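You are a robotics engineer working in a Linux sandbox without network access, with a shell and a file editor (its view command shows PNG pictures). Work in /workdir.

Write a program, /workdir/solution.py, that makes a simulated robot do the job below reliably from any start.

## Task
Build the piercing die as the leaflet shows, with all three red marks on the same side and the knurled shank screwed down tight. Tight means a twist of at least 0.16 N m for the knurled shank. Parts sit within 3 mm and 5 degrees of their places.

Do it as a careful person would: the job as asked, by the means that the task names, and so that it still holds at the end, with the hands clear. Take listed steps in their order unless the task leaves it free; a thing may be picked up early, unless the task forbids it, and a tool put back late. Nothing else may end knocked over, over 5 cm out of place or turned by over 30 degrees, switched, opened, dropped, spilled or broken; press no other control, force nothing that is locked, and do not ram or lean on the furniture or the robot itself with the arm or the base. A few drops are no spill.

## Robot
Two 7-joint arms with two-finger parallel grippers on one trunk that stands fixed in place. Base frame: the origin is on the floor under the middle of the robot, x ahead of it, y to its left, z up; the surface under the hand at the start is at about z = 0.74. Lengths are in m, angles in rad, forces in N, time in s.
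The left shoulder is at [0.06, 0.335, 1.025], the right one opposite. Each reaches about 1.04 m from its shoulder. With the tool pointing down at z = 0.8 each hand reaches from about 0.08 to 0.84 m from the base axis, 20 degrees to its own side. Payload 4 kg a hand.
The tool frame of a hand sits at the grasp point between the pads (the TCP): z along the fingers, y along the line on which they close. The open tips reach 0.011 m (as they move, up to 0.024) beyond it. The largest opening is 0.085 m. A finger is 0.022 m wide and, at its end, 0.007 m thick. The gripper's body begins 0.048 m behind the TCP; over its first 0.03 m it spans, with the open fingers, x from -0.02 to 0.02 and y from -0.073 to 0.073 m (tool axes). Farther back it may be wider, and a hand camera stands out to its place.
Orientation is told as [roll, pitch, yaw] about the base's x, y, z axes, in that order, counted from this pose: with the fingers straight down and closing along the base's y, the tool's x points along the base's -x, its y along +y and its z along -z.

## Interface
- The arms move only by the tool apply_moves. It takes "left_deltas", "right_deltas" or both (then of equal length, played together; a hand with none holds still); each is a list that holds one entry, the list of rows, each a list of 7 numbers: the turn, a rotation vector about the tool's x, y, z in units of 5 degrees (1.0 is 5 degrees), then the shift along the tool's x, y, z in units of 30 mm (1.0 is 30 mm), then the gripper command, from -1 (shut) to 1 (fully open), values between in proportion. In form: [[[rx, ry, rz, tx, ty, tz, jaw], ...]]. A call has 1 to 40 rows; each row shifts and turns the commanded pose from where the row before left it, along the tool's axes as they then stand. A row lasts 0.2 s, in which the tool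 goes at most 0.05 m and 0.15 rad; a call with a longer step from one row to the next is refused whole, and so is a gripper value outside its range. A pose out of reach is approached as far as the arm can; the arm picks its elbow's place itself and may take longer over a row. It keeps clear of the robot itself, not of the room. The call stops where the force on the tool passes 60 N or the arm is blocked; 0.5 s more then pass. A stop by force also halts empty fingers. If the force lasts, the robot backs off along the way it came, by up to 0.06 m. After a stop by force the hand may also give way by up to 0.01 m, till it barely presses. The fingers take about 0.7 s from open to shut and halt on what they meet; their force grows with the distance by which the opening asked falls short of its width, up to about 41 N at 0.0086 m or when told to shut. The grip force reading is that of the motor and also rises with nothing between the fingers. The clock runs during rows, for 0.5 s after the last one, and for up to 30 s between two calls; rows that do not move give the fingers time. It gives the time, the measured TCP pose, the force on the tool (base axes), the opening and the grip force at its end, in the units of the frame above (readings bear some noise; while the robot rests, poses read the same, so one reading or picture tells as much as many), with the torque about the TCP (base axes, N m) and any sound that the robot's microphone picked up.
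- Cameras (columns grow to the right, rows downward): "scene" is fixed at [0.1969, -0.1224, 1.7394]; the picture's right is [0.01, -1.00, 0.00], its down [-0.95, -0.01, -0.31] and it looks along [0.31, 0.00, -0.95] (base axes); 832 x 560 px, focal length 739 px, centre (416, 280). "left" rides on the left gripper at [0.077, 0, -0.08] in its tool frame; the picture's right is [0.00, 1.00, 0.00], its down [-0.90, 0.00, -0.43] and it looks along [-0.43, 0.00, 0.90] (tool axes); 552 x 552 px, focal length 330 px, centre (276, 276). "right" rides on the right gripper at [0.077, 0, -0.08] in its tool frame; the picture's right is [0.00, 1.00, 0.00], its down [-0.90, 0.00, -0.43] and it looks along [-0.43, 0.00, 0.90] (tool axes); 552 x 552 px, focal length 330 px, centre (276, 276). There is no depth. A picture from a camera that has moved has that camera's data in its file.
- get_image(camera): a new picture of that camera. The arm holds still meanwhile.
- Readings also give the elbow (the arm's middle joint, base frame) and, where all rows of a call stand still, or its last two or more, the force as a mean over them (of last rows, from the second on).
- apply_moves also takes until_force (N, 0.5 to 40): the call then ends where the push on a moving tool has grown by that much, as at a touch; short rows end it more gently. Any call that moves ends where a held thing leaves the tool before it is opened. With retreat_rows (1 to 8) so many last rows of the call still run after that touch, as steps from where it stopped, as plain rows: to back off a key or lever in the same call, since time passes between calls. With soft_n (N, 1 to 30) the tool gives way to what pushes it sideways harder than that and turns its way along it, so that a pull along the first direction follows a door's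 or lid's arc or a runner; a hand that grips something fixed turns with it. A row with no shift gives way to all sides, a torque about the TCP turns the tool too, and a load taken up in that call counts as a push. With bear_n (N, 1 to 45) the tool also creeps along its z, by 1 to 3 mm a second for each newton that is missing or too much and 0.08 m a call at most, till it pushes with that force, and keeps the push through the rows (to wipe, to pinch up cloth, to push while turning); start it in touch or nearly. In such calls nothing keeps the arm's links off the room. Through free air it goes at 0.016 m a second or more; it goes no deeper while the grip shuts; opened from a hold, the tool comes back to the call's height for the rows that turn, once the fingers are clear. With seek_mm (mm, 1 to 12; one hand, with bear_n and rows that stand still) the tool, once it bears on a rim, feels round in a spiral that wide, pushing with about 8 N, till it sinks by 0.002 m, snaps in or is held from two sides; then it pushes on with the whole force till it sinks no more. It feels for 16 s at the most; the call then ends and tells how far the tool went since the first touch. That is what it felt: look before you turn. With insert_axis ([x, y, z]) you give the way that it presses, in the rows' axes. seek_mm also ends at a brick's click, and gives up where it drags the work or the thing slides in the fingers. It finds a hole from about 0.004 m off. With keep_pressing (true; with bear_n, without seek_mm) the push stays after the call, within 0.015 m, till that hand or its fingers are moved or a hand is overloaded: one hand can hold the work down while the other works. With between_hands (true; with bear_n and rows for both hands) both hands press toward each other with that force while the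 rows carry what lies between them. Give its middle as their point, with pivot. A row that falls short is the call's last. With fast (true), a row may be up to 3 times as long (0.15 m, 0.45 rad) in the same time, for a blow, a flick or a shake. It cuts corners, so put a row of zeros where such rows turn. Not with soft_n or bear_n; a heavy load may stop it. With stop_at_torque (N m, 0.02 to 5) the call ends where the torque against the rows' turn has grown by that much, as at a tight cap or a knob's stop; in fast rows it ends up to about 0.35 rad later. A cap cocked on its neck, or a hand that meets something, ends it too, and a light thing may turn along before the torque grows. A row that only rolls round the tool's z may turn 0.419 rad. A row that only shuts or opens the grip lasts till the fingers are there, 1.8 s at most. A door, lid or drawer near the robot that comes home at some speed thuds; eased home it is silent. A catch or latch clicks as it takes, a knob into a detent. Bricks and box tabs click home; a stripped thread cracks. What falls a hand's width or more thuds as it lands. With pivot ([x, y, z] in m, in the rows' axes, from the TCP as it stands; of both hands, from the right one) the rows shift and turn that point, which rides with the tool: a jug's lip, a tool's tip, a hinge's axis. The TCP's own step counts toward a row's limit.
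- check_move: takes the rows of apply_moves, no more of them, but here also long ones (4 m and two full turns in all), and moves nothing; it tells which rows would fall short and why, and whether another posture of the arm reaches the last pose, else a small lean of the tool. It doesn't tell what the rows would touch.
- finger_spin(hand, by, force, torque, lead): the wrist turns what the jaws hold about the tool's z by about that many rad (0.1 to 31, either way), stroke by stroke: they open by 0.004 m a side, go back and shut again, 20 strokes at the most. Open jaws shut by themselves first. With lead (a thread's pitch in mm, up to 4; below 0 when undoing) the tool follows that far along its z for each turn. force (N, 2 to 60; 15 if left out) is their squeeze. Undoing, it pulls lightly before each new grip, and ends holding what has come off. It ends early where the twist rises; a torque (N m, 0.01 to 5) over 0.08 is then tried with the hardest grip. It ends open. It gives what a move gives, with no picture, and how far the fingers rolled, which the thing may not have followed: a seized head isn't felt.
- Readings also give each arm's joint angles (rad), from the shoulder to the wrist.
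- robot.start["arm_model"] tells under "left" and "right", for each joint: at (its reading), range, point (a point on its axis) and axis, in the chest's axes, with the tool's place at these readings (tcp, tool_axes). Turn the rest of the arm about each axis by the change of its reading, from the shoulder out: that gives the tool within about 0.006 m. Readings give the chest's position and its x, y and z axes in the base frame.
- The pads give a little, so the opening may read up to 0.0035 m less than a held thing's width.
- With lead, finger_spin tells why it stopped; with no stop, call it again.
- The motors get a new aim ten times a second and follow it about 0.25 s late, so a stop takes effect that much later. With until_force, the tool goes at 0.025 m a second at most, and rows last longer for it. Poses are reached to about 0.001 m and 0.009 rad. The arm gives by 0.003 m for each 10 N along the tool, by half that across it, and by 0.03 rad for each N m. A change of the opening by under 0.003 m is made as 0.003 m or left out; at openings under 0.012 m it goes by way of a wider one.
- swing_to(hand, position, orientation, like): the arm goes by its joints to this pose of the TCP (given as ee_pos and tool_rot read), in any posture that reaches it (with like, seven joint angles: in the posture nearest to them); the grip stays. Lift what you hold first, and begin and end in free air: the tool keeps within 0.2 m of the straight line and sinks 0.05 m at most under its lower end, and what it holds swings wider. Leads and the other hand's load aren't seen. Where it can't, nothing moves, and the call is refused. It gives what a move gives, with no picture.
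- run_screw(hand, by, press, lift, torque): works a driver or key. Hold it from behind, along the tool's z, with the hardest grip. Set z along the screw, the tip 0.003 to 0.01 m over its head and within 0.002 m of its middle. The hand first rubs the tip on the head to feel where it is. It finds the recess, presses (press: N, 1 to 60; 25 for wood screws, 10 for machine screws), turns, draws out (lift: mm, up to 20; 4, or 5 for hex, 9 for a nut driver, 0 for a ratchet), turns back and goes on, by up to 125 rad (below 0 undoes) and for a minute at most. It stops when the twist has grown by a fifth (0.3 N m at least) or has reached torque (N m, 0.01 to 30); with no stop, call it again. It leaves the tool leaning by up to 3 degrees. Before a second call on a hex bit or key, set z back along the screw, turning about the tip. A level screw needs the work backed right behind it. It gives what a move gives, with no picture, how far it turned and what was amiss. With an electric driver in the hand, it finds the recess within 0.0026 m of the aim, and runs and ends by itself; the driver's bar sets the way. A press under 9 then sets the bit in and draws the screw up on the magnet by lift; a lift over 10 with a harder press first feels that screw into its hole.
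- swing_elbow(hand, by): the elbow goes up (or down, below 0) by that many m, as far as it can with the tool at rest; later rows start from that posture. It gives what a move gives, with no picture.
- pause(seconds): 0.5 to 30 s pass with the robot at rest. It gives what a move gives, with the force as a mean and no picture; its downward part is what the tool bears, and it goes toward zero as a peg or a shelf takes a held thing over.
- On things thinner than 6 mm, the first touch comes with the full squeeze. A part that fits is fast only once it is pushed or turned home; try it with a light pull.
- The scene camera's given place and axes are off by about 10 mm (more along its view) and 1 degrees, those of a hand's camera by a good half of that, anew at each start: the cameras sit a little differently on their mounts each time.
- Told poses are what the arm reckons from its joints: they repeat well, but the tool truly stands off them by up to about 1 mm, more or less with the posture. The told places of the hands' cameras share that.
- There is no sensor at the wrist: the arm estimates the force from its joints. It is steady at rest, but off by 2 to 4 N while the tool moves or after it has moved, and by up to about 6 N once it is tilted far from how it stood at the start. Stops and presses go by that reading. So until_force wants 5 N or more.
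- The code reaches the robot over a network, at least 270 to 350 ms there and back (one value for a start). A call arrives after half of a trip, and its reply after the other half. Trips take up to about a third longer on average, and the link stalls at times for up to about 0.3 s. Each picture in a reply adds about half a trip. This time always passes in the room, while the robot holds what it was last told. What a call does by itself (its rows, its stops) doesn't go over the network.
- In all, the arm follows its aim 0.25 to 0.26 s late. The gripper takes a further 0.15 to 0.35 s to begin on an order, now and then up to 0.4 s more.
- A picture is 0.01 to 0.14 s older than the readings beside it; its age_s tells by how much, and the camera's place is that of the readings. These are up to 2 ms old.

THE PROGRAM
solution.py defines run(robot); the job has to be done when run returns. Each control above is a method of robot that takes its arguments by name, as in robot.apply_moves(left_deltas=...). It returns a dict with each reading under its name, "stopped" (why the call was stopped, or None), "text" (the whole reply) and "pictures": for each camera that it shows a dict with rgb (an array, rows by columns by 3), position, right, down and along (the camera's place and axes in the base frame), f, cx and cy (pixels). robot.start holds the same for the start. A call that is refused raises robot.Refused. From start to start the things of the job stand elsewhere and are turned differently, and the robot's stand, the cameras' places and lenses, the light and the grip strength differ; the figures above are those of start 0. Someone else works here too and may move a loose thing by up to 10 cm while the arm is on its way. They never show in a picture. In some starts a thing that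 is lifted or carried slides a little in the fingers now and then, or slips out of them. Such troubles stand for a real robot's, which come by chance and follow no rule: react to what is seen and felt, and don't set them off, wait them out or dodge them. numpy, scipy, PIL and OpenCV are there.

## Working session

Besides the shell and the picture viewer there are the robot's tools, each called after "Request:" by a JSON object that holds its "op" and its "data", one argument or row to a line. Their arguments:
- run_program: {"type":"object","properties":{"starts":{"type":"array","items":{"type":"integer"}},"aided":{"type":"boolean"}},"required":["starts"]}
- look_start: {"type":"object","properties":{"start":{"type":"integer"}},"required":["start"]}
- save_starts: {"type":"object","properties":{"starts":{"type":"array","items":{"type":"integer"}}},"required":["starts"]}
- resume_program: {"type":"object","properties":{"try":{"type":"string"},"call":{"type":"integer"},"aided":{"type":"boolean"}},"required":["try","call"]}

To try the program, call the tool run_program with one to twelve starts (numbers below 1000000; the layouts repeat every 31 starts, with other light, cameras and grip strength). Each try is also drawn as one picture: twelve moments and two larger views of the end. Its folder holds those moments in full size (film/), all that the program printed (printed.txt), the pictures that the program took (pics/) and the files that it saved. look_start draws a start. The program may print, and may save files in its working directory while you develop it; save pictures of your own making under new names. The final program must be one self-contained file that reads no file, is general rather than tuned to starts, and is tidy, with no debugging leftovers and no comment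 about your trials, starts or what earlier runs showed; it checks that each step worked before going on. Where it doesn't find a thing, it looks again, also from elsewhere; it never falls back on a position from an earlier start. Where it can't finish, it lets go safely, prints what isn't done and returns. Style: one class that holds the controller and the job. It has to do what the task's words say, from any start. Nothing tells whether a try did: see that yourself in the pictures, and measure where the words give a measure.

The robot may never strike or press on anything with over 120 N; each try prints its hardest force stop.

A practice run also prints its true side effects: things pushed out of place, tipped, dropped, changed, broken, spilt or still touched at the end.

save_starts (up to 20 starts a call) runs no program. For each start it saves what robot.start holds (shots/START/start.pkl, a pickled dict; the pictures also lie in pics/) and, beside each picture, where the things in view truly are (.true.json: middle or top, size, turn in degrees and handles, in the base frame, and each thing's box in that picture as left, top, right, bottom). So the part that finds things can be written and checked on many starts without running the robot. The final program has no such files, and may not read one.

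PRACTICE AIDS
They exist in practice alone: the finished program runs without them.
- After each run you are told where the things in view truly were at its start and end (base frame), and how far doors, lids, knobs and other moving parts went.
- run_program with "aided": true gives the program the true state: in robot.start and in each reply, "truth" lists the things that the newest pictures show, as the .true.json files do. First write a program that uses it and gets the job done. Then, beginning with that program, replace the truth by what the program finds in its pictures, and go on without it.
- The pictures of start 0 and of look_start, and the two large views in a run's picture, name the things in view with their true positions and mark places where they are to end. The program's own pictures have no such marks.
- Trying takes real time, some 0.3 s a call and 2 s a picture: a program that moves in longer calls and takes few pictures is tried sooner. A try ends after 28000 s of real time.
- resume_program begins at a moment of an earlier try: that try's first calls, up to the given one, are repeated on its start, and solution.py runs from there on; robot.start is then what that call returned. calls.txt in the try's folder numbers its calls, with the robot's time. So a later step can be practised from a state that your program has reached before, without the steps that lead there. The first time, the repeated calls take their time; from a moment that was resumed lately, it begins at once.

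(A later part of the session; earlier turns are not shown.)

```bash
cd /workdir && sed -n 1,480p dev/job.py
```

```text
# ---------------------------------------------------------------- arm and hand

def tool_pose(reading, hand):
    pose = shift(*np.multiply(reading[hand + "_ee_pos"], 1000))
    pose[:3, :3] = Rotation.from_euler("xyz", reading[hand + "_tool_rot"]).as_matrix()
    return pose @ turn(y=np.pi)


def tool_at(x, y, z, lean_x, lean_y, yaw):
    return shift(x, y, z) @ turn(lean_x, lean_y) @ turn(z=yaw) @ turn(y=np.pi)


def posture_of(hand, tools):
    """How the arm stands at one or many tool poses; roll is 0 with the camera outward."""
    axis, front = tools[..., :3, 2], tools[..., :3, 0]
    line = tools[..., :3, 3] - WRIST_TO_TOOL * axis - np.multiply(SHOULDER, (1, SIDES[hand], 1))
    stretch = norm(line, axis=-1)
    bearing = np.arctan2(line[..., 1], line[..., 0])
    slope = np.arcsin(line[..., 2] / stretch) - np.arccos(np.clip(
        (stretch ** 2 + FOREARM ** 2 - UPPER_ARM ** 2) / (2 * stretch * FOREARM), -1, 1))
    outward = axis[..., 0] * np.cos(bearing) + axis[..., 1] * np.sin(bearing)
    bend = np.arccos(np.clip(outward * np.cos(slope) + axis[..., 2] * np.sin(slope), -1, 1))
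    level = front[..., :2] + axis[..., :2] * front[..., 2:] / (1 + 1e-9 - axis[..., 2:])
    roll = wrapped(np.arctan2(level[..., 1], level[..., 0]) - bearing)
    return Record(stretch=stretch, bearing=bearing, bend=bend, roll=roll,
                  lean=np.arccos(np.clip(-axis[..., 2], -1, 1)))


def effort(hand, tools):
    """How awkward tool poses are for the arm; infinite where they are out of its reach."""
    arm = posture_of(hand, tools)
    across = -SIDES[hand] * tools[..., 1, 3]
    cost = (arm.lean * (1.7 + arm.lean) + 0.04 * arm.roll ** 2 + np.maximum(arm.stretch - 675, 0) / 80
            + np.maximum(across, 0) / 600 + 2 * np.maximum(0.4 - arm.bend, 0))
    possible = ((arm.stretch > 280) & (arm.stretch < 720) & (arm.bend > 0.15) & (arm.bend < 1.9)
                & (abs(arm.roll) < 2.4) & (arm.lean < 1.1) & (across < 240))
    return np.where(possible, cost, np.inf)


def tools_between(hand, start, goal, step, angle):
    """Poses from start to goal that keep the wrist's roll within its range."""
    ends = []
    for tool in (start, goal):
        arm = posture_of(hand, tool)
        lean = np.cross(tool[:3, 2], UP)[:2] / np.sinc(arm.lean / np.pi)
        ends.append(np.r_[tool[:3, 3], lean, arm.bearing + arm.roll + np.pi])
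    way = ends[1] - ends[0]
    count = 2 + int(max(norm(way[:3]) / step, norm(way[3:]) / angle))
    return np.array([tool_at(*values) for values in np.linspace(*ends, count)])


def rows_along(hand, start, tools, opening, step=None):
    """Rows through tool poses: one for each, or short ones that slow down on a stretched arm."""
    rows = []
    for tool in tools:
        way, twist = tool[:3, 3] - start[:3, 3], rotation_of(inverse(start) @ tool)
        ease = np.clip((770 - posture_of(hand, tool).stretch) / 140, 0.35, 1)
        count = 1 + int(max(norm(way) / min(step, 30 * ease), norm(twist) / 0.145 / ease)) if step else 1
        for _ in range(count):
            row = np.r_[twist / np.radians(5), way @ start[:3, :3] / 30] / count
            rows.append(row.tolist() + [2 * opening / OPEN - 1])
            start = shift(*way / count) @ start @ turn(*twist / count)
    return rows


def tip_length(opening):
    """How far the finger tips reach beyond the tool's point."""
    return np.sqrt(57.2 ** 2 - (opening / 2 - 5.4) ** 2) - 32.8


def finger_blinds(tool, opening):
    """Boxes round fingers and palm, for what they hide from the hand's camera."""
    tip, half = tip_length(opening), opening / 2
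    boxes = [(12.5, half - 1.2, half + 15, tip - 40, tip + 1.5), (20, half, half + 36, -60, tip - 38),
             (33, -1, 45, -100, -50)]
    return [Record(shape=shape([(x, (outer - inner) / 2, back, front)], BLACK),
                   pose=tool @ shift(y=side * (inner + outer) / 2))
            for x, inner, outer, back, front in boxes for side in (-1, 1)]


def hand_balls(opening):
    """Fingers, gripper, camera and wrist as rows of centre and radius in the tool frame."""
    tip, half = tip_length(opening), opening / 2
    balls = [(x, half + y, tip - back, 0) for back in (0, 6, 14, 24, 34)
             for x in (-11, -5, 0, 5, 11) for y in ((0, 7, 13) if back else (0, 7))]
    balls += [(x, half + 17, tip - 44, 14) for x in (-6, 6)]
    balls += [(0, 12, -66, 20), (0, 35, -66, 20), (0, 55, -56, 20), (55, 25, -172, 28)]
    balls += [(x, -y, z, radius) for x, y, z, radius in balls]
    balls += [(77, 0, -84, 22), (60, 0, -120, 25), (-55, 0, -130, 28), (0, 0, -110, 42)]
    return np.array(balls + [(0, 0, z, 50) for z in (-160, -220, -290)], float)


def gaps(tools, balls, scene):
    """The room that the balls have at each tool pose (columns) to the table and each thing."""
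    points = balls[:, :3] @ tools[:, :3, :3].transpose(0, 2, 1) + tools[:, None, :3, 3]
    distances = [points[..., 2] - TABLE] + [
        distance_to(item, points.reshape(-1, 3)).reshape(len(tools), -1) for item in scene]
    return (np.array(distances) - balls[:, 3]).min(2)


def roomiest(tools, costs, limit, openings, scene):
    """Of the tool poses that the hand can come down to, the one of least cost: (cost, pose)."""
    balls = np.vstack([hand_balls(opening) for opening in openings])
    usable = (costs < limit) & (gaps(tools, balls, [])[0] > 0.5)
    if usable.any():
        tools, room = tools[usable], gaps(tools[usable], balls, scene)
        costs = np.where(room.min(0) > 0.5, costs[usable] + 0.06 * np.maximum(6 - room, 0).sum(0), np.inf)
        way_down = np.array([shift(z=height) for height in (15, 30, 50, 75, 100)])
        for index in np.argsort(costs)[:np.sum(costs < limit)]:
            if gaps(way_down @ tools[index], balls, scene).min() > 0.5:
                return costs[index], tools[index]
    return np.inf, None


def grips_of(kind):
    """The ways to hold a part, each with the tool's pose in the part's frame."""
    form, overlap = SHAPES[kind], STEPS[kind].overlap
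    a, b, bottom, top = form.solids[-1]
    sides = [0] if form.round else [0, 1, 2, 3] if a == b else [1, 3]
    pitches = [-15, -5, 5, 15] + list(range(-170, 181, 10) if form.round else range(-40, 41, 10))
    skews = [0, 7, -7, 14, -14, 20, -20, 25, -25] if b > a else [0]
    offsets = [0, -4, 4, -8, 8] if form.round else [0]
    heights = [top - overlap / 2] + [0.6 * top] * (top > 100)
    axis = np.outer(np.arange(bottom, top) + 0.5, UP)
    for side, pitch, skew, height in itertools.product(sides, pitches, np.radians(skews), heights):
        width = 2 * a * np.cos(skew) + top * abs(np.sin(skew))
        tip = tip_length(width)
        aimed = (shift(z=height) @ turn(z=side * np.pi / 2) @ turn(x=skew)
                 @ turn(y=np.pi + np.radians(pitch)))
        for offset, short in itertools.product(offsets, (0, 2.5, 5, 8)):
            tool = aimed @ shift(offset, 0, overlap / 2 - short - tip)
            x, _, z = apply(inverse(tool), axis).T
            contact = np.sum((abs(x) < 11) & (z < tip) & (z > tip - 36))
            if contact < (14 if skew else 5):
                continue
            cost = (2 * max(0, 1 - contact / min(overlap, len(axis))) + 0.04 * (abs(offset) + short)
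                    + (1 + abs(skew)) * bool(skew) + 0.3 * (height != heights[0]))
            for room, extra in ((20, 0), (10, 0.3)):
                yield Record(tool=tool, width=width, opening=width + room, cost=cost + extra)


def seat_pose(seat):
    return seat.carrier.pose @ seat.at


def is_in(part, seat):
    """Whether a part is somewhere on its guided way down into a seat."""
    for pose in inverse(seat_pose(seat)) @ like_poses(part.kind, part.pose, 1):
        angle = tilt_of(pose) if part.shape.round else norm(rotation_of(pose))
        if norm(pose[:2, 3]) < 3 and -3 < pose[2, 3] < max(seat.depth - 3, 2) and angle < 0.08:
            return True
    return False


# ---------------------------------------------------------------- the job

class Failure(Exception):
    """The job cannot be finished."""


class Setback(Failure):
    """A step did not work out; it may be tried again."""


class DieBuilder:
    """Controls the arms, of which one works while the other is parked, and builds the die."""

    def __init__(self, robot):
        self.robot = robot
        self.reading = robot.start
        self.aims = {hand: tool_pose(robot.start, hand) for hand in SIDES}
        self.mounts = {camera: np.eye(4) for camera in (*SIDES, "scene")}
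        self.hand = "right"
        self.opening = OPEN
        self.held = None
        self.base = thing("lower die shoe", np.eye(4))
        self.scene = [self.base]
        self.built = [self.base]
        self.bad_picks = []
        self.chance = np.random.default_rng(0)

    # ------------------------------------------------------------ moving

    @property
    def tool(self):
        return tool_pose(self.reading, self.hand)

    @property
    def aim(self):
        return self.aims[self.hand]

    @property
    def width(self):
        return 1000 * self.reading[self.hand + "_width"]

    def move(self, tools, step=30.0, **guard):
        """Go through tool poses on straight lines; False if something stopped the hand."""
        rows = rows_along(self.hand, self.aim, tools, self.opening, step)
        for first in range(0, len(rows), 40):
            deltas = {self.hand + "_deltas": [rows[first:first + 40]]}
            self.reading = self.robot.apply_moves(**deltas, **guard)
            if self.reading["stopped"]:
                break
        error = inverse(tools[-1]) @ self.tool
        if self.reading["stopped"] or norm(error[:3, 3]) > (8 if guard else 3):
            self.aims[self.hand] = self.tool
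        else:
            gain = 0 if guard else 0.35
            self.aims[self.hand] = tools[-1] @ nudge(gain * np.r_[error[:3, 3], rotation_of(error)])
        if self.held:
            self.check_grip()
        return not self.reading["stopped"]

    def check_grip(self):
        part = self.held.part
        part.pose = self.tool @ self.held.pose
        if self.width > 2 * part.shape.solids[-1][0] - 4:
            return
        self.held = None
        part.pose[2, 3] += TABLE + 40 - middle(part)[2]
        for item in without(self.scene, *self.built):
            item.doubted |= item.kind in STEPS and norm(middle(item) - middle(part)) < 100
        raise Setback(f"the {part.kind} slipped out of the fingers")

    def rise(self, height, step=15.0, **guard):
        return self.move([shift(z=height) @ self.aim], step, **guard)

    def set_fingers(self, opening):
        self.opening = float(min(opening, OPEN))
        row = [0.0] * 6 + [2 * self.opening / OPEN - 1]
        self.reading = self.robot.apply_moves(**{self.hand + "_deltas": [[row]]})

    def obstacles(self):
        return without(self.scene, self.held and self.held.part)

    def lifts_to_clear(self, tools, opening):
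        """How far each pose must be raised for the hand and its load to be in free air."""
        balls = np.vstack([hand_balls(opening), hand_balls(self.width)])
        if self.held:
            load = surface(thing(self.held.part.kind, self.held.pose))
            balls = np.vstack([balls, np.pad(load, [(0, 0), (0, 1)])])
        lifts, low = np.zeros(len(tools)), np.ones(len(tools), bool)
        while low.any():
            room = gaps(tools[low] + np.multiply.outer(lifts[low], shift(z=1) - np.eye(4)),
                        balls, self.obstacles())
            room[0] -= 25 if self.held else 50
            missing = 20 - room.min(0)
            lifts[low] += np.where(missing > 0, missing + 2, 0)
            low[low] = missing > 0
        return lifts

    def travel(self, goal, opening=OPEN):
        """Go to a tool pose over everything that stands on the table."""
        opening = self.opening if self.held else opening
        tools = tools_between(self.hand, self.aim, goal, 28, 0.13)
        heights = tools[:, 2, 3] + self.lifts_to_clear(tools, opening)
        heights = np.max([np.pad(heights, 1, "edge")[k:k + len(tools)] for k in range(3)], axis=0)
        tools[:, 2, 3] = np.minimum(np.maximum.accumulate(heights),
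                                    np.maximum.accumulate(heights[::-1])[::-1])
        if opening != self.opening and tools[0, 2, 3] > self.aim[2, 3] + 10:
            self.move(tools[:1])
        self.opening = opening
        if not self.move([*tools, goal]):
            raise Setback("the arm was stopped on its way")
        for _ in range(2):
            if is_near(self.tool, goal, 2.5, 0.03):
                return
            self.move([goal], step=10)
        if not is_near(self.tool, goal, 4, 0.05):
            raise Setback("the arm did not reach its pose")

    def in_reach(self, hand, goals):
        """Ask the robot whether an arm can go through these poses once the other is parked."""
        ends = [self.aims[hand], *goals]
        tools = np.vstack([tools_between(hand, *leg, 150, 0.6)[1:] for leg in zip(ends, goals)])
        rows = rows_along(hand, ends[0], tools, OPEN)
        answer = self.robot.check_move(**{hand + "_deltas": [rows[:40]]})["text"]
        return "short" not in answer or (hand != self.hand and "other arm" in answer)

    def park(self):
        self.travel(tool_at(400, 450 * SIDES[self.hand], 1030, 0, 0, np.pi))

    def use(self, hand):
        if hand != self.hand:
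            self.park()
            self.hand = hand

    def unfold(self):
        """Bring both arms into the elbow-up posture at their parking places."""
        for self.hand, side in SIDES.items():
            with suppress(self.robot.Refused):
                self.reading = self.robot.swing_to(
                    hand=self.hand, position=[0.4, 0.45 * side, 1.03], orientation=[0, 0, np.pi],
                    like=[0.3 * side, 0.15, 0, 1.85, 0, 1.15, 0.3])
                self.aims[self.hand] = self.tool
            self.park()

    # ------------------------------------------------------------ seeing

    def look(self, camera=None):
        blinds = [] if camera else finger_blinds(self.tool, self.width)
        camera = camera or self.hand
        picture = self.robot.get_image(camera=camera)["pictures"][camera]
        return make_view(picture, self.mounts[camera], blinds)

    def look_at(self, point, roll=0.0, distance=120.0, aside=(0, 0), hand=None):
        """Point a hand at a place from the given distance and take a picture."""
        options = []
        for side, lean, twist in itertools.product([hand] if hand else SIDES, np.arange(0, 1, 0.07),
                                                   (0, np.copysign(1.2, roll))):
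            bearing = posture_of(side, tool_at(*point, 0, 0, 0)).bearing
            tool = tool_at(*point, lean * np.sin(bearing), -lean * np.cos(bearing),
                           bearing + roll + twist + np.pi) @ inverse(shift(*aside, distance))
            tool = shift(z=self.lifts_to_clear(tool[None], OPEN)[0]) @ tool
            screens = [item for item in self.scene if distance_to(item, [point])[0] > 5]
            hidden = not in_sight(np.array([point]), apply(tool, CAMERA), screens)[0]
            cost = effort(side, tool) + 0.4 * (side != self.hand) + 0.6 * abs(twist) + 2 * hidden
            options.append((cost, side, tool))
        cost, side, tool = min(options, key=lambda option: option[0])
        if np.isinf(cost):
            raise Setback("no hand can look at the place")
        self.use(side)
        self.travel(tool)
        return self.look()

    def survey(self, near):
        """Pictures of the table from near a place outward, each with the area to search in it."""
        places = [np.array([x, y, TABLE]) for x in (400, 680) for y in (-500, -250, 0, 250, 500)]
        places = [np.r_[near[:2], TABLE]] + sorted(places, key=lambda place: norm(place - near))
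        for place, roll in [*itertools.product(places[:1], (0, 2, -2)),
                            *((place, roll) for roll in (0, 1.5) for place in places[1:])]:
            with suppress(Setback):
                yield self.look_at(place, roll, 200), place, 220

    def family(self, item):
        """A thing and all that it carries."""
        return [item] + [member for other in self.scene if other.carrier is item
                         for member in self.family(other)]

    def put(self, item, pose):
        motion = pose @ inverse(item.pose)
        for member in self.family(item):
            member.pose = motion @ member.pose

    def hits(self, views, item, centre, radius):
        """Poses at which the pictures show a thing near a place, with their quality."""
        def ground(grid):
            levels, bare = [], np.ones(len(grid), bool)
            for plate in others:
                if item.kind in STEPS and not plate.shape.round and tilt_of(plate.pose) < 0.05:
                    over = distance_to(plate, np.c_[grid, np.full(len(grid), middle(plate)[2])]) < 0
                    levels.append((plate.pose[2, 3] + round(plate.shape.height), grid[over]))
                    bare &= ~over
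            if item.kind == "upper die shoe":
                levels.append((TABLE + REST_HEIGHT, grid))
            return [level for level in levels + [(TABLE, grid[bare])] if len(level[1])]

        others = without(self.scene, *self.family(item))
        return search(views, self.family(item), others, ground, centre, radius)

    def spot(self, views, item, centre, radius, least=0.7):
        """Search pictures for a thing, and move it to where it shows."""
        for quality, pose in self.hits(views, item, centre, radius)[:1]:
            if quality > least:
                if item.shape.mark:
                    pose = turned_to_mark(views, item, pose, without(self.scene, *self.family(item)))
                self.put(item, pose)
                return True
        return False

    def track(self, views, item, least=0.68):
        """Correct the pose of a thing that should be about where it was; False if it is not."""
        before = item.pose
        spin = 0 if item.shape.round and abs(before[2, 2]) > 0.999 else 0.04
        quality = refine(views, [item], self.scene, (3, 3, 0, 0, 0, spin))
        if quality <= least:
            item.pose = before
            quality = refine(views, [item], self.scene, (5, 5, 0, 0, 0, spin),
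                             reaches=(12, 8, 5, 2.5, 1.5)) - 0.08
        after, item.pose = item.pose, before
        if quality > least:
            self.put(item, after)
        return quality > least

    def study(self, item, radius):
        """Find and measure a thing near its supposed place; the two pictures, or None."""
        centre, supposed = middle(item), item.pose
        distance = 50 + 0.8 * max(item.shape.size, radius)
        with suppress(Setback):
            views = [self.look_at(centre, roll, distance) for roll in (-0.7, 0.7)]
            for pose in [supposed] + item.likely:
                self.put(item, pose)
                if (item.carrier or pose is not supposed) and self.track(views, item, 0.85):
                    return views
            self.put(item, supposed)
            item.carrier = None
            if self.spot(views, item, centre, radius):
                return views
        return None

    def locate(self, item):
        """Find a thing, looking from ever more places; returns the pictures that show it."""
        near, tried = middle(item), []
        if views := self.study(item, 120):
            return views
        for view, centre, radius in self.survey(near):
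            for quality, pose in self.hits([view], item, centre, radius)[:4]:
                if quality > 0.6 and not any(is_near(pose, other, 25, 4) for other in tried):
                    tried.append(pose)
                    self.put(item, pose)
                    if views := self.study(item, 50):
                        return views
        raise Failure(f"the {item.kind} is nowhere to be seen")

    def clear_doubts(self):
        views = []
        for item in self.scene:
            if item.doubted and not any(self.track([view], item, 0.85) for view in views):
                views = self.locate(item)
            item.doubted = False

    def calibrate(self, hand):
        """Find how the hand's camera sits, from pictures of the lower shoe and its mark."""
        sightings = []
        for roll, distance, aside in CALIBRATION_VIEWS:
            with suppress(Setback):
                view = self.look_at(middle(self.base), roll * SIDES[hand], distance, aside, hand)
                if self.spot([view], self.base, middle(self.base), 120):
                    sightings.append((view, thing(self.base.kind, self.base.pose)))
        if len(sightings) < 3 or max(mark_share(*sighting, []) for sighting in sightings) < 0.5:
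            return False
        fit = fit_mount(sightings, without(self.scene, self.base))
        if fit.misfit > 1.2:
            return False
        self.mounts[hand], self.base.pose = fit.mount, fit.pose
        return True

    def take_stock(self):
        """Find the kit and calibrate both hand cameras."""
        centre = np.array([560, 0, TABLE])
        loose = [thing(kind, shift(*centre[:2])) for kind in (
            "pillar board", "upper die shoe", "punch board", "knurled shank")]
        self.scene += loose + [thing(kind, board.pose @ shift(*at), board) for board in loose
                               for kind, at in KITS.get(board.kind, ())]
        missing = [self.base] + loose
        for view, *area in itertools.chain([(self.look("scene"), centre, 640)], self.survey(centre)):
            missing = [item for item in missing if not self.spot([view], item, *area)]
            if not missing:
                break
        else:
            raise Failure(f"the {missing[0].kind} is nowhere to be seen")
        for hand in ("right", "left"):
            views = self.survey(middle(self.base))
            while not self.calibrate(hand):
                if not any(self.spot([view], self.base, *area) for view, *area in views):
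                    raise Failure("the lower die shoe is nowhere to be seen")
        for item in loose:
            self.locate(item)
            if item.kind == "upper die shoe" and abs(item.pose[2, 3] - TABLE - REST_HEIGHT) < 3:
                self.scene += [thing(kind, item.pose @ shift(*at)) for kind, at in REST]

    # ------------------------------------------------------------ handling

    def plan(self, part, goal, hover):
        """The best hand and grip to take a part and lower it to a pose, or None."""
        grips = list(grips_of(part.kind))
        in_part = np.array([grip.tool for grip in grips])[:, None]
        ends = [like_poses(part.kind, pose) @ in_part for pose in (part.pose, goal)]
        nearby = [[item for item in without(self.scene, part)
                   if distance_to(item, [pose[:3, 3]])[0] < 260] for pose in (part.pose, goal)]
        lifts = shift(z=HOVER), shift(z=hover)
        options = []
        for hand in SIDES:
            efforts = [np.maximum(effort(hand, tools), effort(hand, lift @ tools))
                       for tools, lift in zip(ends, lifts)]
            for bad in self.bad_picks:
                efforts[0] += 2.0 * (norm((ends[0] - bad)[..., :3, :3], axis=(-1, -2)) < 0.5)
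            for grip, *per_end in zip(grips, *efforts, *ends):
```

```bash
cd /workdir && sed -n 480,790p dev/job.py
```

```text
            for grip, *per_end in zip(grips, *efforts, *ends):
                cost = grip.cost + 0.1 * (hand != self.hand)
                options.append((cost + per_end[0].min() + per_end[1].min(), cost, hand, grip, per_end))
        best = Record(cost=np.inf)
        for bound, cost, hand, grip, per_end in sorted(options, key=lambda option: option[0]):
            if bound >= best.cost:
                break
            if gaps(grip.tool[None], hand_balls(grip.width + 3), [thing(part.kind, np.eye(4))])[1] < 0.5:
                continue
            pick_costs, place_costs, picks, places = per_end
            extra, pick = roomiest(picks, pick_costs, best.cost - cost - place_costs.min(),
                                   (grip.width, grip.opening), nearby[0])
            if pick is None:
                continue
            more, place = roomiest(places, place_costs, best.cost - cost - extra,
                                   (grip.width, grip.width + 8), nearby[1])
            if place is not None and self.in_reach(hand, [lifts[0] @ pick, pick, lifts[1] @ place, place]):
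                best = Record(cost=cost + extra + more, hand=hand, grip=grip, pick=pick, place=place)
        return best if best.cost < np.inf else None

    def take(self, part, plan):
        """Grip a part as planned, after a last look at it."""
        self.bad_picks.append(plan.pick)
        self.use(plan.hand)
        self.travel(shift(z=HOVER) @ plan.pick, plan.grip.opening)
        planned, part.doubted = part.pose, True
        if not self.track([self.look()], part):
            self.bad_picks.pop()
            if part.carrier:
                part.carrier.doubted = True
            raise Setback(f"the {part.kind} is not where it was")
        pick = part.pose @ inverse(planned) @ plan.pick
        if not self.move([shift(z=25) @ pick, pick], step=5, until_force=10):
            self.rise(HOVER)
            raise Setback(f"the fingers met something at the {part.kind}")
        self.set_fingers(0)
        if not 2 * part.shape.solids[-1][0] - 4 < self.width < plan.grip.width + 3:
            self.set_fingers(plan.grip.opening)
            raise Setback(f"the fingers missed the {part.kind}")
        error = inverse(self.tool) @ pick
        pose = nudge([error[0, 3], 0, error[2, 3], 0, rotation_of(error)[1], 0])
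        self.held = Record(part=part, pose=pose @ inverse(plan.grip.tool))
        part.carrier = None
        part.likely.append(part.pose)
        self.rise(25, step=8)

    def let_go(self):
        self.held = None
        self.set_fingers(self.width + 8)
        self.rise(HOVER)

    def set_down(self, tool):
        """Lower the held part onto the table at a tool pose, and let go."""
        self.travel(shift(z=20) @ tool)
        self.move([shift(z=-2) @ tool], step=3, until_force=6)
        self.let_go()

    def free_place(self, part):
        """A place on the table with room round it and in easy reach."""
        grid = grid_around((480, 0), 440, 20)
        grid = np.c_[grid, np.full(len(grid), TABLE)][abs(grid[:, 0] - 480) < 150]
        room = np.min([distance_to(item, grid) for item in without(self.scene, part)], axis=0)
        cost = (4 * np.maximum(part.shape.size + 70 - room, 0) + 0.5 * norm(grid - middle(part), axis=1)
                + 0.4 * norm(grid[:, :2] - (480, 0), axis=1) + 30 * self.chance.random(len(grid)))
        return grid[cost.argmin()]

    def lay_aside(self):
        """Put the held part down as it is."""
        part = self.held.part
        foot = np.r_[middle(part)[:2], surface(part)[:, 2].min()]
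        self.set_down(shift(*self.free_place(part) - foot) @ self.tool)

    def turn_over(self, part):
        """Lay a part that no grip brings to its seat in a free place, as upright as can be."""
        place = self.free_place(part)
        for pose, yaw in itertools.product(resting_poses(part.kind), (3.1, 2.2, -2.2, 1.3, -1.3, 0)):
            goal = shift(*place) @ turn(z=yaw) @ pose
            if abs(pose[2, 2]) > 0.999 and (yaw or part.shape.solids[0][0] < 5):
                continue
            if plan := self.plan(part, goal, 20):
                self.take(part, plan)
                self.set_down(plan.place)
                self.bad_picks.clear()
                return
        part.doubted = True
        raise Setback(f"the fingers have no room at the {part.kind}")

    def measure_held(self, view):
        """Correct the pose of the part in the fingers if it has clearly slid or swung."""
        part, expected = self.held.part, self.held.part.pose
        frame = self.tool @ shift(z=tip_length(self.width) - STEPS[part.kind].overlap / 2)
        refine([view], [part], self.scene, (0.3, 0.3, 0.3, 0.002, 0.004, 0.002), frame, (2, 1.5))
        if support(view, [part], self.scene) < 0.9:
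            still = evidence(view, part, self.scene)
            twist = 0.005 if part.shape.round else 0.04
            fits = [(still + 0.3 * abs(still) + 30, expected)]
            for sag, swing in itertools.product((-3, 0, 3, 6, 10), (0, -0.1, 0.1, -0.25, 0.25, -0.5, 0.5)):
                part.pose = shift(z=-sag) @ frame @ turn(y=swing) @ inverse(frame) @ expected
                refine([view], [part], self.scene, (0.5, 0.3, 2, twist, 0.06, twist), frame)
                fits.append((evidence(view, part, self.scene), part.pose))
            expected = max(fits, key=lambda fit: fit[0])[1]
        part.pose, self.held.pose = expected, inverse(self.tool) @ expected

    def tool_for(self, goal):
        """The nearest tool pose that brings the held part to the goal."""
        part = self.held.part
        if part.shape.round:
            goal = min(like_poses(part.kind, goal, 1), key=lambda pose: tilt_of(inverse(pose) @ part.pose))
            goal = goal @ turn(z=yaw_of(inverse(goal) @ part.pose))
        return goal @ inverse(self.held.pose)

    # ------------------------------------------------------------ assembling

    def sight_die(self, view, carrier):
        """Correct the poses of the die and of its part that takes the next one."""
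        if self.track([view], self.base) and carrier is self.base:
            return True
        return self.track([view], carrier, 0.65)

    def line_up(self, seat):
        """Bring the held part squarely over its seat, by pictures that show both."""
        for _ in range(4):
            view = self.look()
            self.measure_held(view)
            if not seat.hidden and not self.sight_die(view, seat.carrier):
                if not self.spot([view], self.base, middle(self.base), 120):
                    self.base.doubted = True
                    raise Setback("the die is not where it was")
            goal = shift(z=seat.depth + 12) @ self.tool_for(seat_pose(seat))
            if is_near(self.tool, goal, 6, 0.05):
                return
            self.travel(goal)
        raise Setback(f"the {self.held.part.kind} cannot be lined up with its seat")

    def insert(self, seat, drop):
        """Lower the held part into its seat, lifting and looking again where it catches."""
        for x, y in POKES:
            self.line_up(seat)
            home = shift(x, y) @ self.tool_for(seat_pose(seat))
            self.move([shift(z=seat.depth + 5) @ home, shift(z=drop - 2) @ home], 4, until_force=8)
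            if (self.tool - home)[2, 3] > drop + 1.5:
                self.move([shift(z=drop - 5) @ home], 3, until_force=20)
            if (self.tool - home)[2, 3] < max(drop + 1.5, seat.depth - 8, 2.5):
                return
            self.move([shift(z=seat.depth + 12) @ home], step=8)
        raise Setback(f"the {self.held.part.kind} does not go into its seat")

    def draw_closer(self):
        """Slide the lower shoe by the seated block if the arm could not screw in the shank there."""
        ways = np.array([shift(*way) for way in grid_around((0, 0), 35, 7) if norm(way) <= 35])
        spin = ways @ tool_at(*apply(self.base.pose, UP * 165), 0, 0, 0)
        stretch = np.min([posture_of(hand, spin).stretch for hand in SIDES], axis=0)
        body = np.pad(surface(self.base), [(0, 0), (0, 1)])
        free = gaps(ways, body, without(self.obstacles(), self.base))[1:].min(0) > 8
        length = norm(ways[:, :2, 3], axis=1)
        best = np.where(free | (length == 0), np.maximum(stretch, 698) + 0.3 * length, np.inf).argmin()
        if length[best]:
            before = self.tool
            self.move([ways[best] @ shift(z=1) @ self.aim], step=3, until_force=30)
            self.put(self.base, shift(*(self.tool - before)[:2, 3]) @ self.base.pose)

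    def standing_proud(self, view, part, seat, heights):
        """How far the part stands above its seat, or None if it is not in it."""
        fits, supposed = [], part.pose
        play = 0.3 if part.shape.round else 1.5
        for height in heights:
            part.pose = seat_pose(seat) @ shift(z=height)
            quality = refine([view], [part], self.scene, (play, play, 0.7, 0, 0, 0.02 * play),
                             reaches=(6, 4, 2.5, 1.5)[part.shape.round:])
            if quality > 0.75 and norm((part.pose - seat_pose(seat))[:2, 3]) < 1.5 + play:
                fits.append((quality + 0.06 * (height == 0), part.pose))
                if quality > 0.9 and height == 0:
                    break
        part.pose = max(fits, key=lambda fit: fit[0])[1] if fits else supposed
        return (part.pose - seat_pose(seat))[2, 3] if fits else None

    def press(self, part):
        """Push a part that stands proud down with the finger tips."""
        opening = 23.0 if STEPS[part.kind].on == "guide pillar" else 0.0
        top = middle(part) + UP * (part.shape.height / 2 + tip_length(opening))
        arm = posture_of(self.hand, self.tool)
        self.travel(tool_at(*top + 8 * UP, 0, 0, arm.bearing + arm.roll + np.pi), opening)
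        self.rise(-STEPS[part.kind].depth - 15, step=3, until_force=25)
        self.rise(HOVER)

    def settle(self, part, seat):
        """See that a part is home and the right way round, pressing it down if need be."""
        for _ in range(4):
            view = self.look()
            self.sight_die(view, seat.carrier)
            proud = self.standing_proud(view, part, seat, range(0, seat.depth + 1, 2))
            if proud is None:
                self.look_at(middle(part), self.chance.uniform(-1.5, 1.5), 90, hand=self.hand)
            elif proud > 1.8:
                self.press(part)
            else:
                part.pose = shift(z=-proud) @ part.pose
                if part.shape.mark:
                    part.pose = turned_to_mark([view], part, part.pose, without(self.scene, part))
                return is_in(part, seat)
        return False

    def bring(self, part, seat):
        """Try once to get a part into a seat; False if it only came a step nearer."""
        if is_in(part, seat) and self.settle(part, seat):
            return True
        for drop in seat.drops:
            hover = seat.depth + 12 - drop
            if plan := self.plan(part, shift(z=drop) @ seat_pose(seat), hover):
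                break
        else:
            self.turn_over(part)
            return False
        place = inverse(seat_pose(seat)) @ plan.place
        if seat.hidden and not self.track([self.look_at(middle(self.base), 0, 170, hand=plan.hand)],
                                          self.base):
            self.base.doubted = True
            raise Setback("the die is not where it was")
        self.take(part, plan)
        self.travel(shift(z=hover) @ seat_pose(seat) @ place)
        self.insert(seat, drop)
        if part.kind == "die block":
            self.draw_closer()
        self.let_go()
        if not self.settle(part, seat):
            raise Setback(f"the {part.kind} is not in its seat")
        return True

    def tighten(self, shank, seat):
        """Screw the shank down until it is seen to be home and the twist has risen to the torque."""
        def grip(above=0.0):
            height = shank.shape.height - seat.overlap + tip_length(28) + above
            return tool_at(*apply(shank.pose, UP * height), 0, 0, np.pi)

        self.use(min(SIDES, key=lambda hand: posture_of(hand, grip()).stretch))
        tight = False
        for _ in range(6):
            self.travel(grip(30), 45)
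            view = self.look()
            self.sight_die(view, seat.carrier)
            proud = self.standing_proud(view, shank, seat, range(-THREAD_LENGTH, 0, 2))
            if proud is None:
                raise Setback("the knurled shank is not in its thread")
            if tight and proud < 1.8 - THREAD_LENGTH:
                return
            if not self.move([grip()], step=5, until_force=10):
                raise Setback("the fingers met something at the knurled shank")
            self.reading = self.robot.finger_spin(hand=self.hand, by=31, force=15, torque=TORQUE,
                                                  lead=THREAD_PITCH)
            tight = "torque asked for" in str(self.reading["stopped"])
            self.aims[self.hand] = self.tool
            self.rise(30)
            wound = SIDES[self.hand] * self.reading[self.hand + "_joint angles"][6]
            self.move([self.aim @ turn(z=-wound * share) for share in (0.5, 1)])
        raise Failure("the knurled shank does not come tight")

    def install(self, part, seats):
        """Get a part into the nearest of the free seats, starting over where that fails."""
        self.bad_picks.clear()
        part.likely = [seat_pose(seat) for seat in seats]
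        for _ in range(ATTEMPTS):
            try:
                if self.held:
                    self.lay_aside()
                self.clear_doubts()
                seat = min(seats, key=lambda seat: norm((seat_pose(seat) - part.pose)[:2, 3]))
                if self.bring(part, seat):
                    if part.kind == "knurled shank":
                        self.tighten(part, seat)
                    part.carrier, part.doubted = seat.carrier, False
                    self.built.append(part)
                    return seat
            except Setback as setback:
                print(f"Trying again: {setback}.")
        raise Failure(f"the {part.kind} could not be fitted")

    def build(self):
        self.unfold()
        self.take_stock()
        for kind, step in STEPS.items():
            seats = [Record(carrier=carrier, at=shift(x, y, step.foot),
                            hidden=kind == "upper die shoe", **vars(step))
                     for carrier in self.built if carrier.kind == step.on for x, y in step.places]
            for part in [item for item in self.scene if item.kind == kind]:
                seats = without(seats, self.install(part, seats))

    def run(self):
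        try:
            self.build()
            print("The die is built and the shank is tight.")
        except (Failure, self.robot.Refused) as failure:
            left = [item.kind for item in without(self.scene, *self.built) if item.kind in STEPS]
            print(f"Giving up: {failure}. Not fitted: {', '.join(left or STEPS)}.")
        with suppress(Failure, self.robot.Refused):
            if self.held:
                self.lay_aside()
            self.park()


def run(robot):
    DieBuilder(robot).run()
```

```bash
cd /workdir && cat dev/debug.py dev/build.sh dev/lg.sh dev/ed.py dev/t9.py dev/tv.py; ls; ls tries 2>/dev/null | tail -20
```

```text
# ======================= DEV ONLY =======================
import pickle as _pk, time as _tm, copy as _cp, traceback as _tb, builtins as _bi
_LOG = []
def _log(*a):
    _LOG.append(' '.join(str(x) for x in a))
    with open('log.txt', 'a') as f: f.write(_LOG[-1] + '\n')
def print(*a):
    _log('PRINT', *a)
    if 'Trying' not in a[0]: _bi.print(a[0][:150])
def _ps(it):
    return '%s t%.1f y%.1f' % (np.round(middle(it), 1), np.degrees(tilt_of(it.pose)), np.degrees(yaw_of(it.pose)))
class _Robot:
    def __init__(s, r): s.r = r; s.start = r.start; s.Refused = r.Refused; s.n = 0; s.trace = []; s.truth = []; s.job = None; s.keep('start', {}, r.start)
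    def keep(s, name, kw, r):
        q = dict(r); q['pictures'] = {k: {a: b for a, b in p.items() if a != 'rgb'} for k, p in r.get('pictures', {}).items()}
        st = None
        if name == 'get_image':
            st = _cp.deepcopy({k: v for k, v in vars(s.job).items() if k != 'robot'})
        s.trace.append((name, kw, q, st))
    def __getattr__(s, name):
        def call(**kw):
            try: r = getattr(s.r, name)(**kw)
            except s.Refused as e:
                _log('   REFUSED', name, e); s.trace.append((name, kw, str(e), None)); raise
            s.n += 1; s.keep(name, kw, r)
            if name == 'get_image':
                s.truth = r.get('truth') or []; _log('   pic', s.n, kw['camera'], 'trace', len(s.trace) - 1)
            elif name == 'check_move':
                if 'short' in r['text']: _log('   check', r['text'][:200])
            elif r['stopped'] or name != 'apply_moves' or 'until_force' in kw or 'sound' in r['text']:
                h = s.job.hand
                ex = [l[:160] for l in r['text'].split('\n') if not l.startswith(('left', 'right', 'chest', 't:'))]
                _log('   #%d t%.0f' % (s.n, r['t']), name, {k: v for k, v in kw.items() if 'delta' not in k}, h, r[h + '_ee_pos'], 'F', r[h + '_wrist_force'], 'w', r[h + '_width'], ex or '')
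            return r
        return call
def _near(job, it):
    T = [t for t in job.robot.truth if t['name'] == it.kind]
    if not T: return ''
    t = min(T, key=lambda t: norm(np.multiply(t['centre'], 1e3) - middle(it)))
    return 'ERR %s t%s y%s' % (np.round(middle(it) - np.multiply(t['centre'], 1e3), 1), t['tilt'], t['yaw'] + 90)
_Q = []
_refine, _search, _fit_mount = refine, search, fit_mount
def refine(*a, **k):
    q = _refine(*a, **k); _Q.append(round(float(q), 2)); return q
def search(*a, **k):
    n = len(_Q); r = _search(*a, **k); del _Q[n:]; _Q.append(round(float(r[0][0]), 2) if r else 0); return r
def fit_mount(*a, **k):
    r = _fit_mount(*a, **k); _log('  mount', np.round(r.mount[:3, 3], 1), np.round(rotation_of(r.mount) * 1e3, 1), np.round(r.pose[:3, 3], 1), '%.4f misfit %.2f' % (yaw_of(r.pose), r.misfit)); return r
def _wrap(name, fmt):
    f = getattr(DieBuilder, name, None)
    if f is None: return
    def g(s, *a, **k):
        n = len(_Q); t = _tm.process_time(); old = s.held and s.held.pose
        r = f(s, *a, **k)
        q = _Q[n:]
        _log(' ', name, fmt(s, a, r, old), 'q', q if len(q) < 4 else [q[0], 'max', max(q), len(q)], '%.1fs' % (_tm.process_time() - t)); return r
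    setattr(DieBuilder, name, g)
def _d(p): return '%s %s' % (np.round(p[:3, 3], 1), np.round(np.degrees(rotation_of(p)), 1))
_wrap('spot', lambda s, a, r, o: '%s %s %s %s' % (a[1].kind, r, _ps(a[1]), _near(s, a[1])))
_wrap('track', lambda s, a, r, o: '%s %s %s %s' % (a[1].kind, r, _ps(a[1]), _near(s, a[1])))
_wrap('measure_held', lambda s, a, r, o: '%s foot moved %s turned %s %s' % (r, np.round((s.held.pose - o)[:3, 3], 1), np.round(np.degrees(rotation_of(s.held.pose @ inverse(o))), 1), _near(s, s.held.part)))
_wrap('standing_proud', lambda s, a, r, o: '%s %s off %s %s' % (a[1].kind, r if r is None else round(r, 1), _d(inverse(a[2].carrier.pose @ a[2].at) @ a[1].pose), _near(s, a[1])))
def _pl(s, a, r, o):
    if not r: return '%s None' % a[0].kind
    f = lambda t: 'lean %.0f roll %.1f str %.0f bend %.1f' % (lambda p: (np.degrees(p.lean), p.roll, p.stretch, p.bend))(posture_of(r.hand, t))
    return '== %s t%.0f %s cost %.2f grip %.2f w%.0f/%.0f | %s | %s' % (a[0].kind, s.reading['t'], r.hand, r.cost, r.grip.cost, r.grip.width, r.grip.opening, f(r.pick), f(r.place))
_wrap('plan', _pl)
def run(robot):
    r = _Robot(robot); r.job = DieBuilder(r)
    try: r.job.run()
    except Exception:
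        _log(_tb.format_exc()); _bi.print(_tb.format_exc()[-200:])
    _log('END t', r.job.reading['t'], 'cpu %.0f' % _tm.process_time())
    _pk.dump(r.trace, open('trace.pkl', 'wb'))
#!/bin/sh
# build.sh [final]
cd /workdir
cat dev/vision.py dev/job.py > dev/sol.py
if [ "$1" = final ]; then cp dev/sol.py solution.py; else cat dev/sol.py dev/debug.py > solution.py; fi
python -c "import ast;ast.parse(open('solution.py').read())" && wc -l solution.py
#!/bin/sh
# lg.sh run : compact log
sed 's/\["stopped.* in row \([0-9]*\) (.* hand): the force on the tool changed.*/S\1/; s/apply_moves//; s/{.until_force.: \([0-9]*\)}/uf\1/; s/ [0-9.]*s$//; s/  */ /g; s/\[ /[/g; s/ die shoe//; s/guide //; s/piercing //; s/knurled //; s/ die / /' runs/$1/log.txt | awk '/^ pic/{p="@"$5; next} {print NR, p, $0; p=""}' | cut -c1-${W:-170}
def sub(f,*pairs):
    s=open('dev/'+f+'.py').read()
    for a,b in zip(pairs[::2],pairs[1::2]):
        assert s.count(a)==1,(s.count(a),a)
        s=s.replace(a,b)
    open('dev/'+f+'.py','w').write(s)
def between(f,a,b,new):
    s=open('dev/'+f+'.py').read(); assert s.count(a)==1,(s.count(a),a); i=s.index(a); j=s.index(b,i+1)
    open('dev/'+f+'.py','w').write(s[:i]+new+s[j:])
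from tv import *
# random drops: can the planner get the part to its seat?
run=sys.argv[1].replace('_','_start'); N=int(sys.argv[2]); T=trace(run); P=pics(run)
k=next((n for n,i in enumerate(P) if T[i][3]['held']),len(P))-1
j,v=at(run,P[k]); j.bad_picks=[]; j.built=[j.base]; rng=np.random.default_rng(0)
up=j.scene[2]
if not any(t.kind=='shoe rest' for t in j.scene): j.scene+=[thing(kind,up.pose@shift(*a)) for kind,a in REST]
fm=lambda r:'%s%.1f/%.1f l%.0f/%.0f'%(r.hand[0],r.cost,r.grip.cost,*[np.degrees(posture_of(r.hand,t).lean) for t in (r.pick,r.place)])
def take(part,plan): o.append('lay '+fm(plan)); part.pose=plan.place@inverse(plan.pick)@part.pose; o.append('t%.0f'%np.degrees(tilt_of(part.pose)))
j.take=take; j.set_down=lambda t:None
for kind,step in STEPS.items():
    seats=[Record(carrier=c,at=shift(x,y,step.foot),**vars(step)) for c in j.built if c.kind==step.on for x,y in step.places]
    for n,(part,seat) in enumerate(zip([t for t in j.scene if t.kind==kind],seats)):
        if n==0 and part.shape.round and (len(sys.argv)<4 or sys.argv[3] in kind):
          home=middle(part); t0=time.time(); O=[]
          for trial in range(N):
            while 1:
                xy=home+(middle(j.base)-home)*rng.random()+rng.normal(0,30,3); R=resting_poses(kind)[1:]
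                part.pose=shift(*xy[:2],TABLE+rng.choice([0,20,24,28]))@turn(z=rng.uniform(0,6.3))@R[rng.integers(len(R))]
                S=surface(part); low=np.r_[xy[:2],S[:,2].min()-2]; oth=without(j.scene,part)
                if min(distance_to(t,S).min() for t in oth)>-.1 and (low[2]<TABLE or min(distance_to(t,[low])[0] for t in oth)<0): break
            o=['t%.0f z%.0f'%(np.degrees(tilt_of(part.pose)),low[2]-738)]
            for _ in range(4):
                for drop in step.drops:
                    r=j.plan(part,shift(z=drop)@seat_pose(seat),seat.depth+12-drop)
                    if r: break
                if r: o.append('OK d%d '%drop+fm(r)); break
                try: j.turn_over(part)
                except Setback: o.append('STUCK'); break
            O.append(' '.join(o))
          print(kind,'%.0fs'%(time.time()-t0),' | '.join(O),flush=True)
        part.pose=seat_pose(seat); part.carrier=seat.carrier; j.built.append(part)
import sys,pickle,glob,time,json; sys.path.insert(0,'dev')
from sol import *
CAM=shift(77,-1,-78.6); CAM[:3,:3]=Rotation.from_matrix(np.c_[[0,1,0],[-.9026,0,-.4305],[-.4305,0,.9026]]).as_matrix()
def loadv(f,mount=np.eye(4),w=None):
    d=pickle.load(open(f,'rb')); (k,p),=d['pictures'].items()
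    v=make_view(p,mount); v.rgb=p['rgb']; v.truth=d.get('truth')
    if k!='scene':
        v.tool=v.told@inverse(CAM); v.blinds=finger_blinds(v.tool,d['state'][k+'_width']*1e3 if 'state' in d else 85)
    return v
def draw(v,items,scene=None,sc=1):
    im=cv2.resize(v.rgb[...,::-1].copy(),None,fx=sc,fy=sc,interpolation=cv2.INTER_CUBIC)
    for it in items:
        P,_,_=outline(it,v.pose[:3,3],list(scene or items)+v.blinds)
        for u in (project(v,P)+.5)*sc:
            if abs(u).max()<5000: cv2.circle(im,(int(u[0]),int(u[1])),0 if sc<2 else 1,(0,255,0),-1)
    return im
def mont(ims,cols,out='dev/a.png'):
    ims=list(ims)
    while len(ims)%cols: ims.append(ims[0]*0)
    cv2.imwrite(out,np.vstack([np.hstack(ims[i:i+cols]) for i in range(0,len(ims),cols)]))
def lev(z): return lambda g: np.full(len(g),z)
def truth0(s): return json.load(open(f'shots/{s%31}/pics/000_scene.true.json'))['things']
import copy,os,functools
@functools.lru_cache(4)
def trace(run):
    T=pickle.load(open(f'runs/{run}/trace.pkl','rb')); return T
class Fake:
    class Refused(Exception): pass
    def __init__(s,st): s.start=st
    def check_move(s,**k): return {'text':'ok'}
def at(run,i):
    """job state just before picture i, and its view"""
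    T=trace(run); name,kw,r,st=T[i]; cam=kw['camera']
    f=sorted((f for f in glob.glob(f'runs/{run}/pics/*.png') if '/000_' not in f),key=lambda f:int(os.path.basename(f).split('_')[0]))[pics(run).index(i)]
    p=dict(r['pictures'][cam]); p['rgb']=cv2.imread(f)[...,::-1].copy()
    j=DieBuilder(Fake(T[0][2])); vars(j).update(copy.deepcopy(st))
    for it in j.scene: it.shape=SHAPES[it.kind]; vars(it).setdefault('doubted',False); vars(it).setdefault('likely',[])
    j.robot.get_image=lambda camera:{'pictures':{camera:p}}
    v=j.look('scene' if cam=='scene' else None); v.rgb=p['rgb']; v.truth=r.get('truth')
    return j,v
def pics(run): return [i for i,t in enumerate(trace(run)) if t[0]=='get_image']
def zoom(v,items,scene,centre,half=70,size=440,label='',raw=False):
    c=np.clip(project(v,np.array([centre]))[0],0,830).astype(int); sc=size/(2*half+1)
    im=cv2.getRectSubPix(v.rgb[...,::-1].copy(),(2*half+1,)*2,tuple(map(float,c))); im=(255*(im/255.)**.75).astype(np.uint8)
    im=cv2.resize(im,(size,size),interpolation=cv2.INTER_CUBIC)
    for it in ([] if raw else items):
        m=match_edges(v,[it],scene,1.25)
        if m:
            for u,s in zip((project(v,m.points)-c+half+.5)*sc,m.strength): cv2.circle(im,(int(u[0]),int(u[1])),1,(0,255,0) if s>.5 else (0,0,255),-1)
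    cv2.putText(im,label,(4,14),0,.45,(0,255,255),1); return im
dev
pics
runs
shots
solution.py
start0
```

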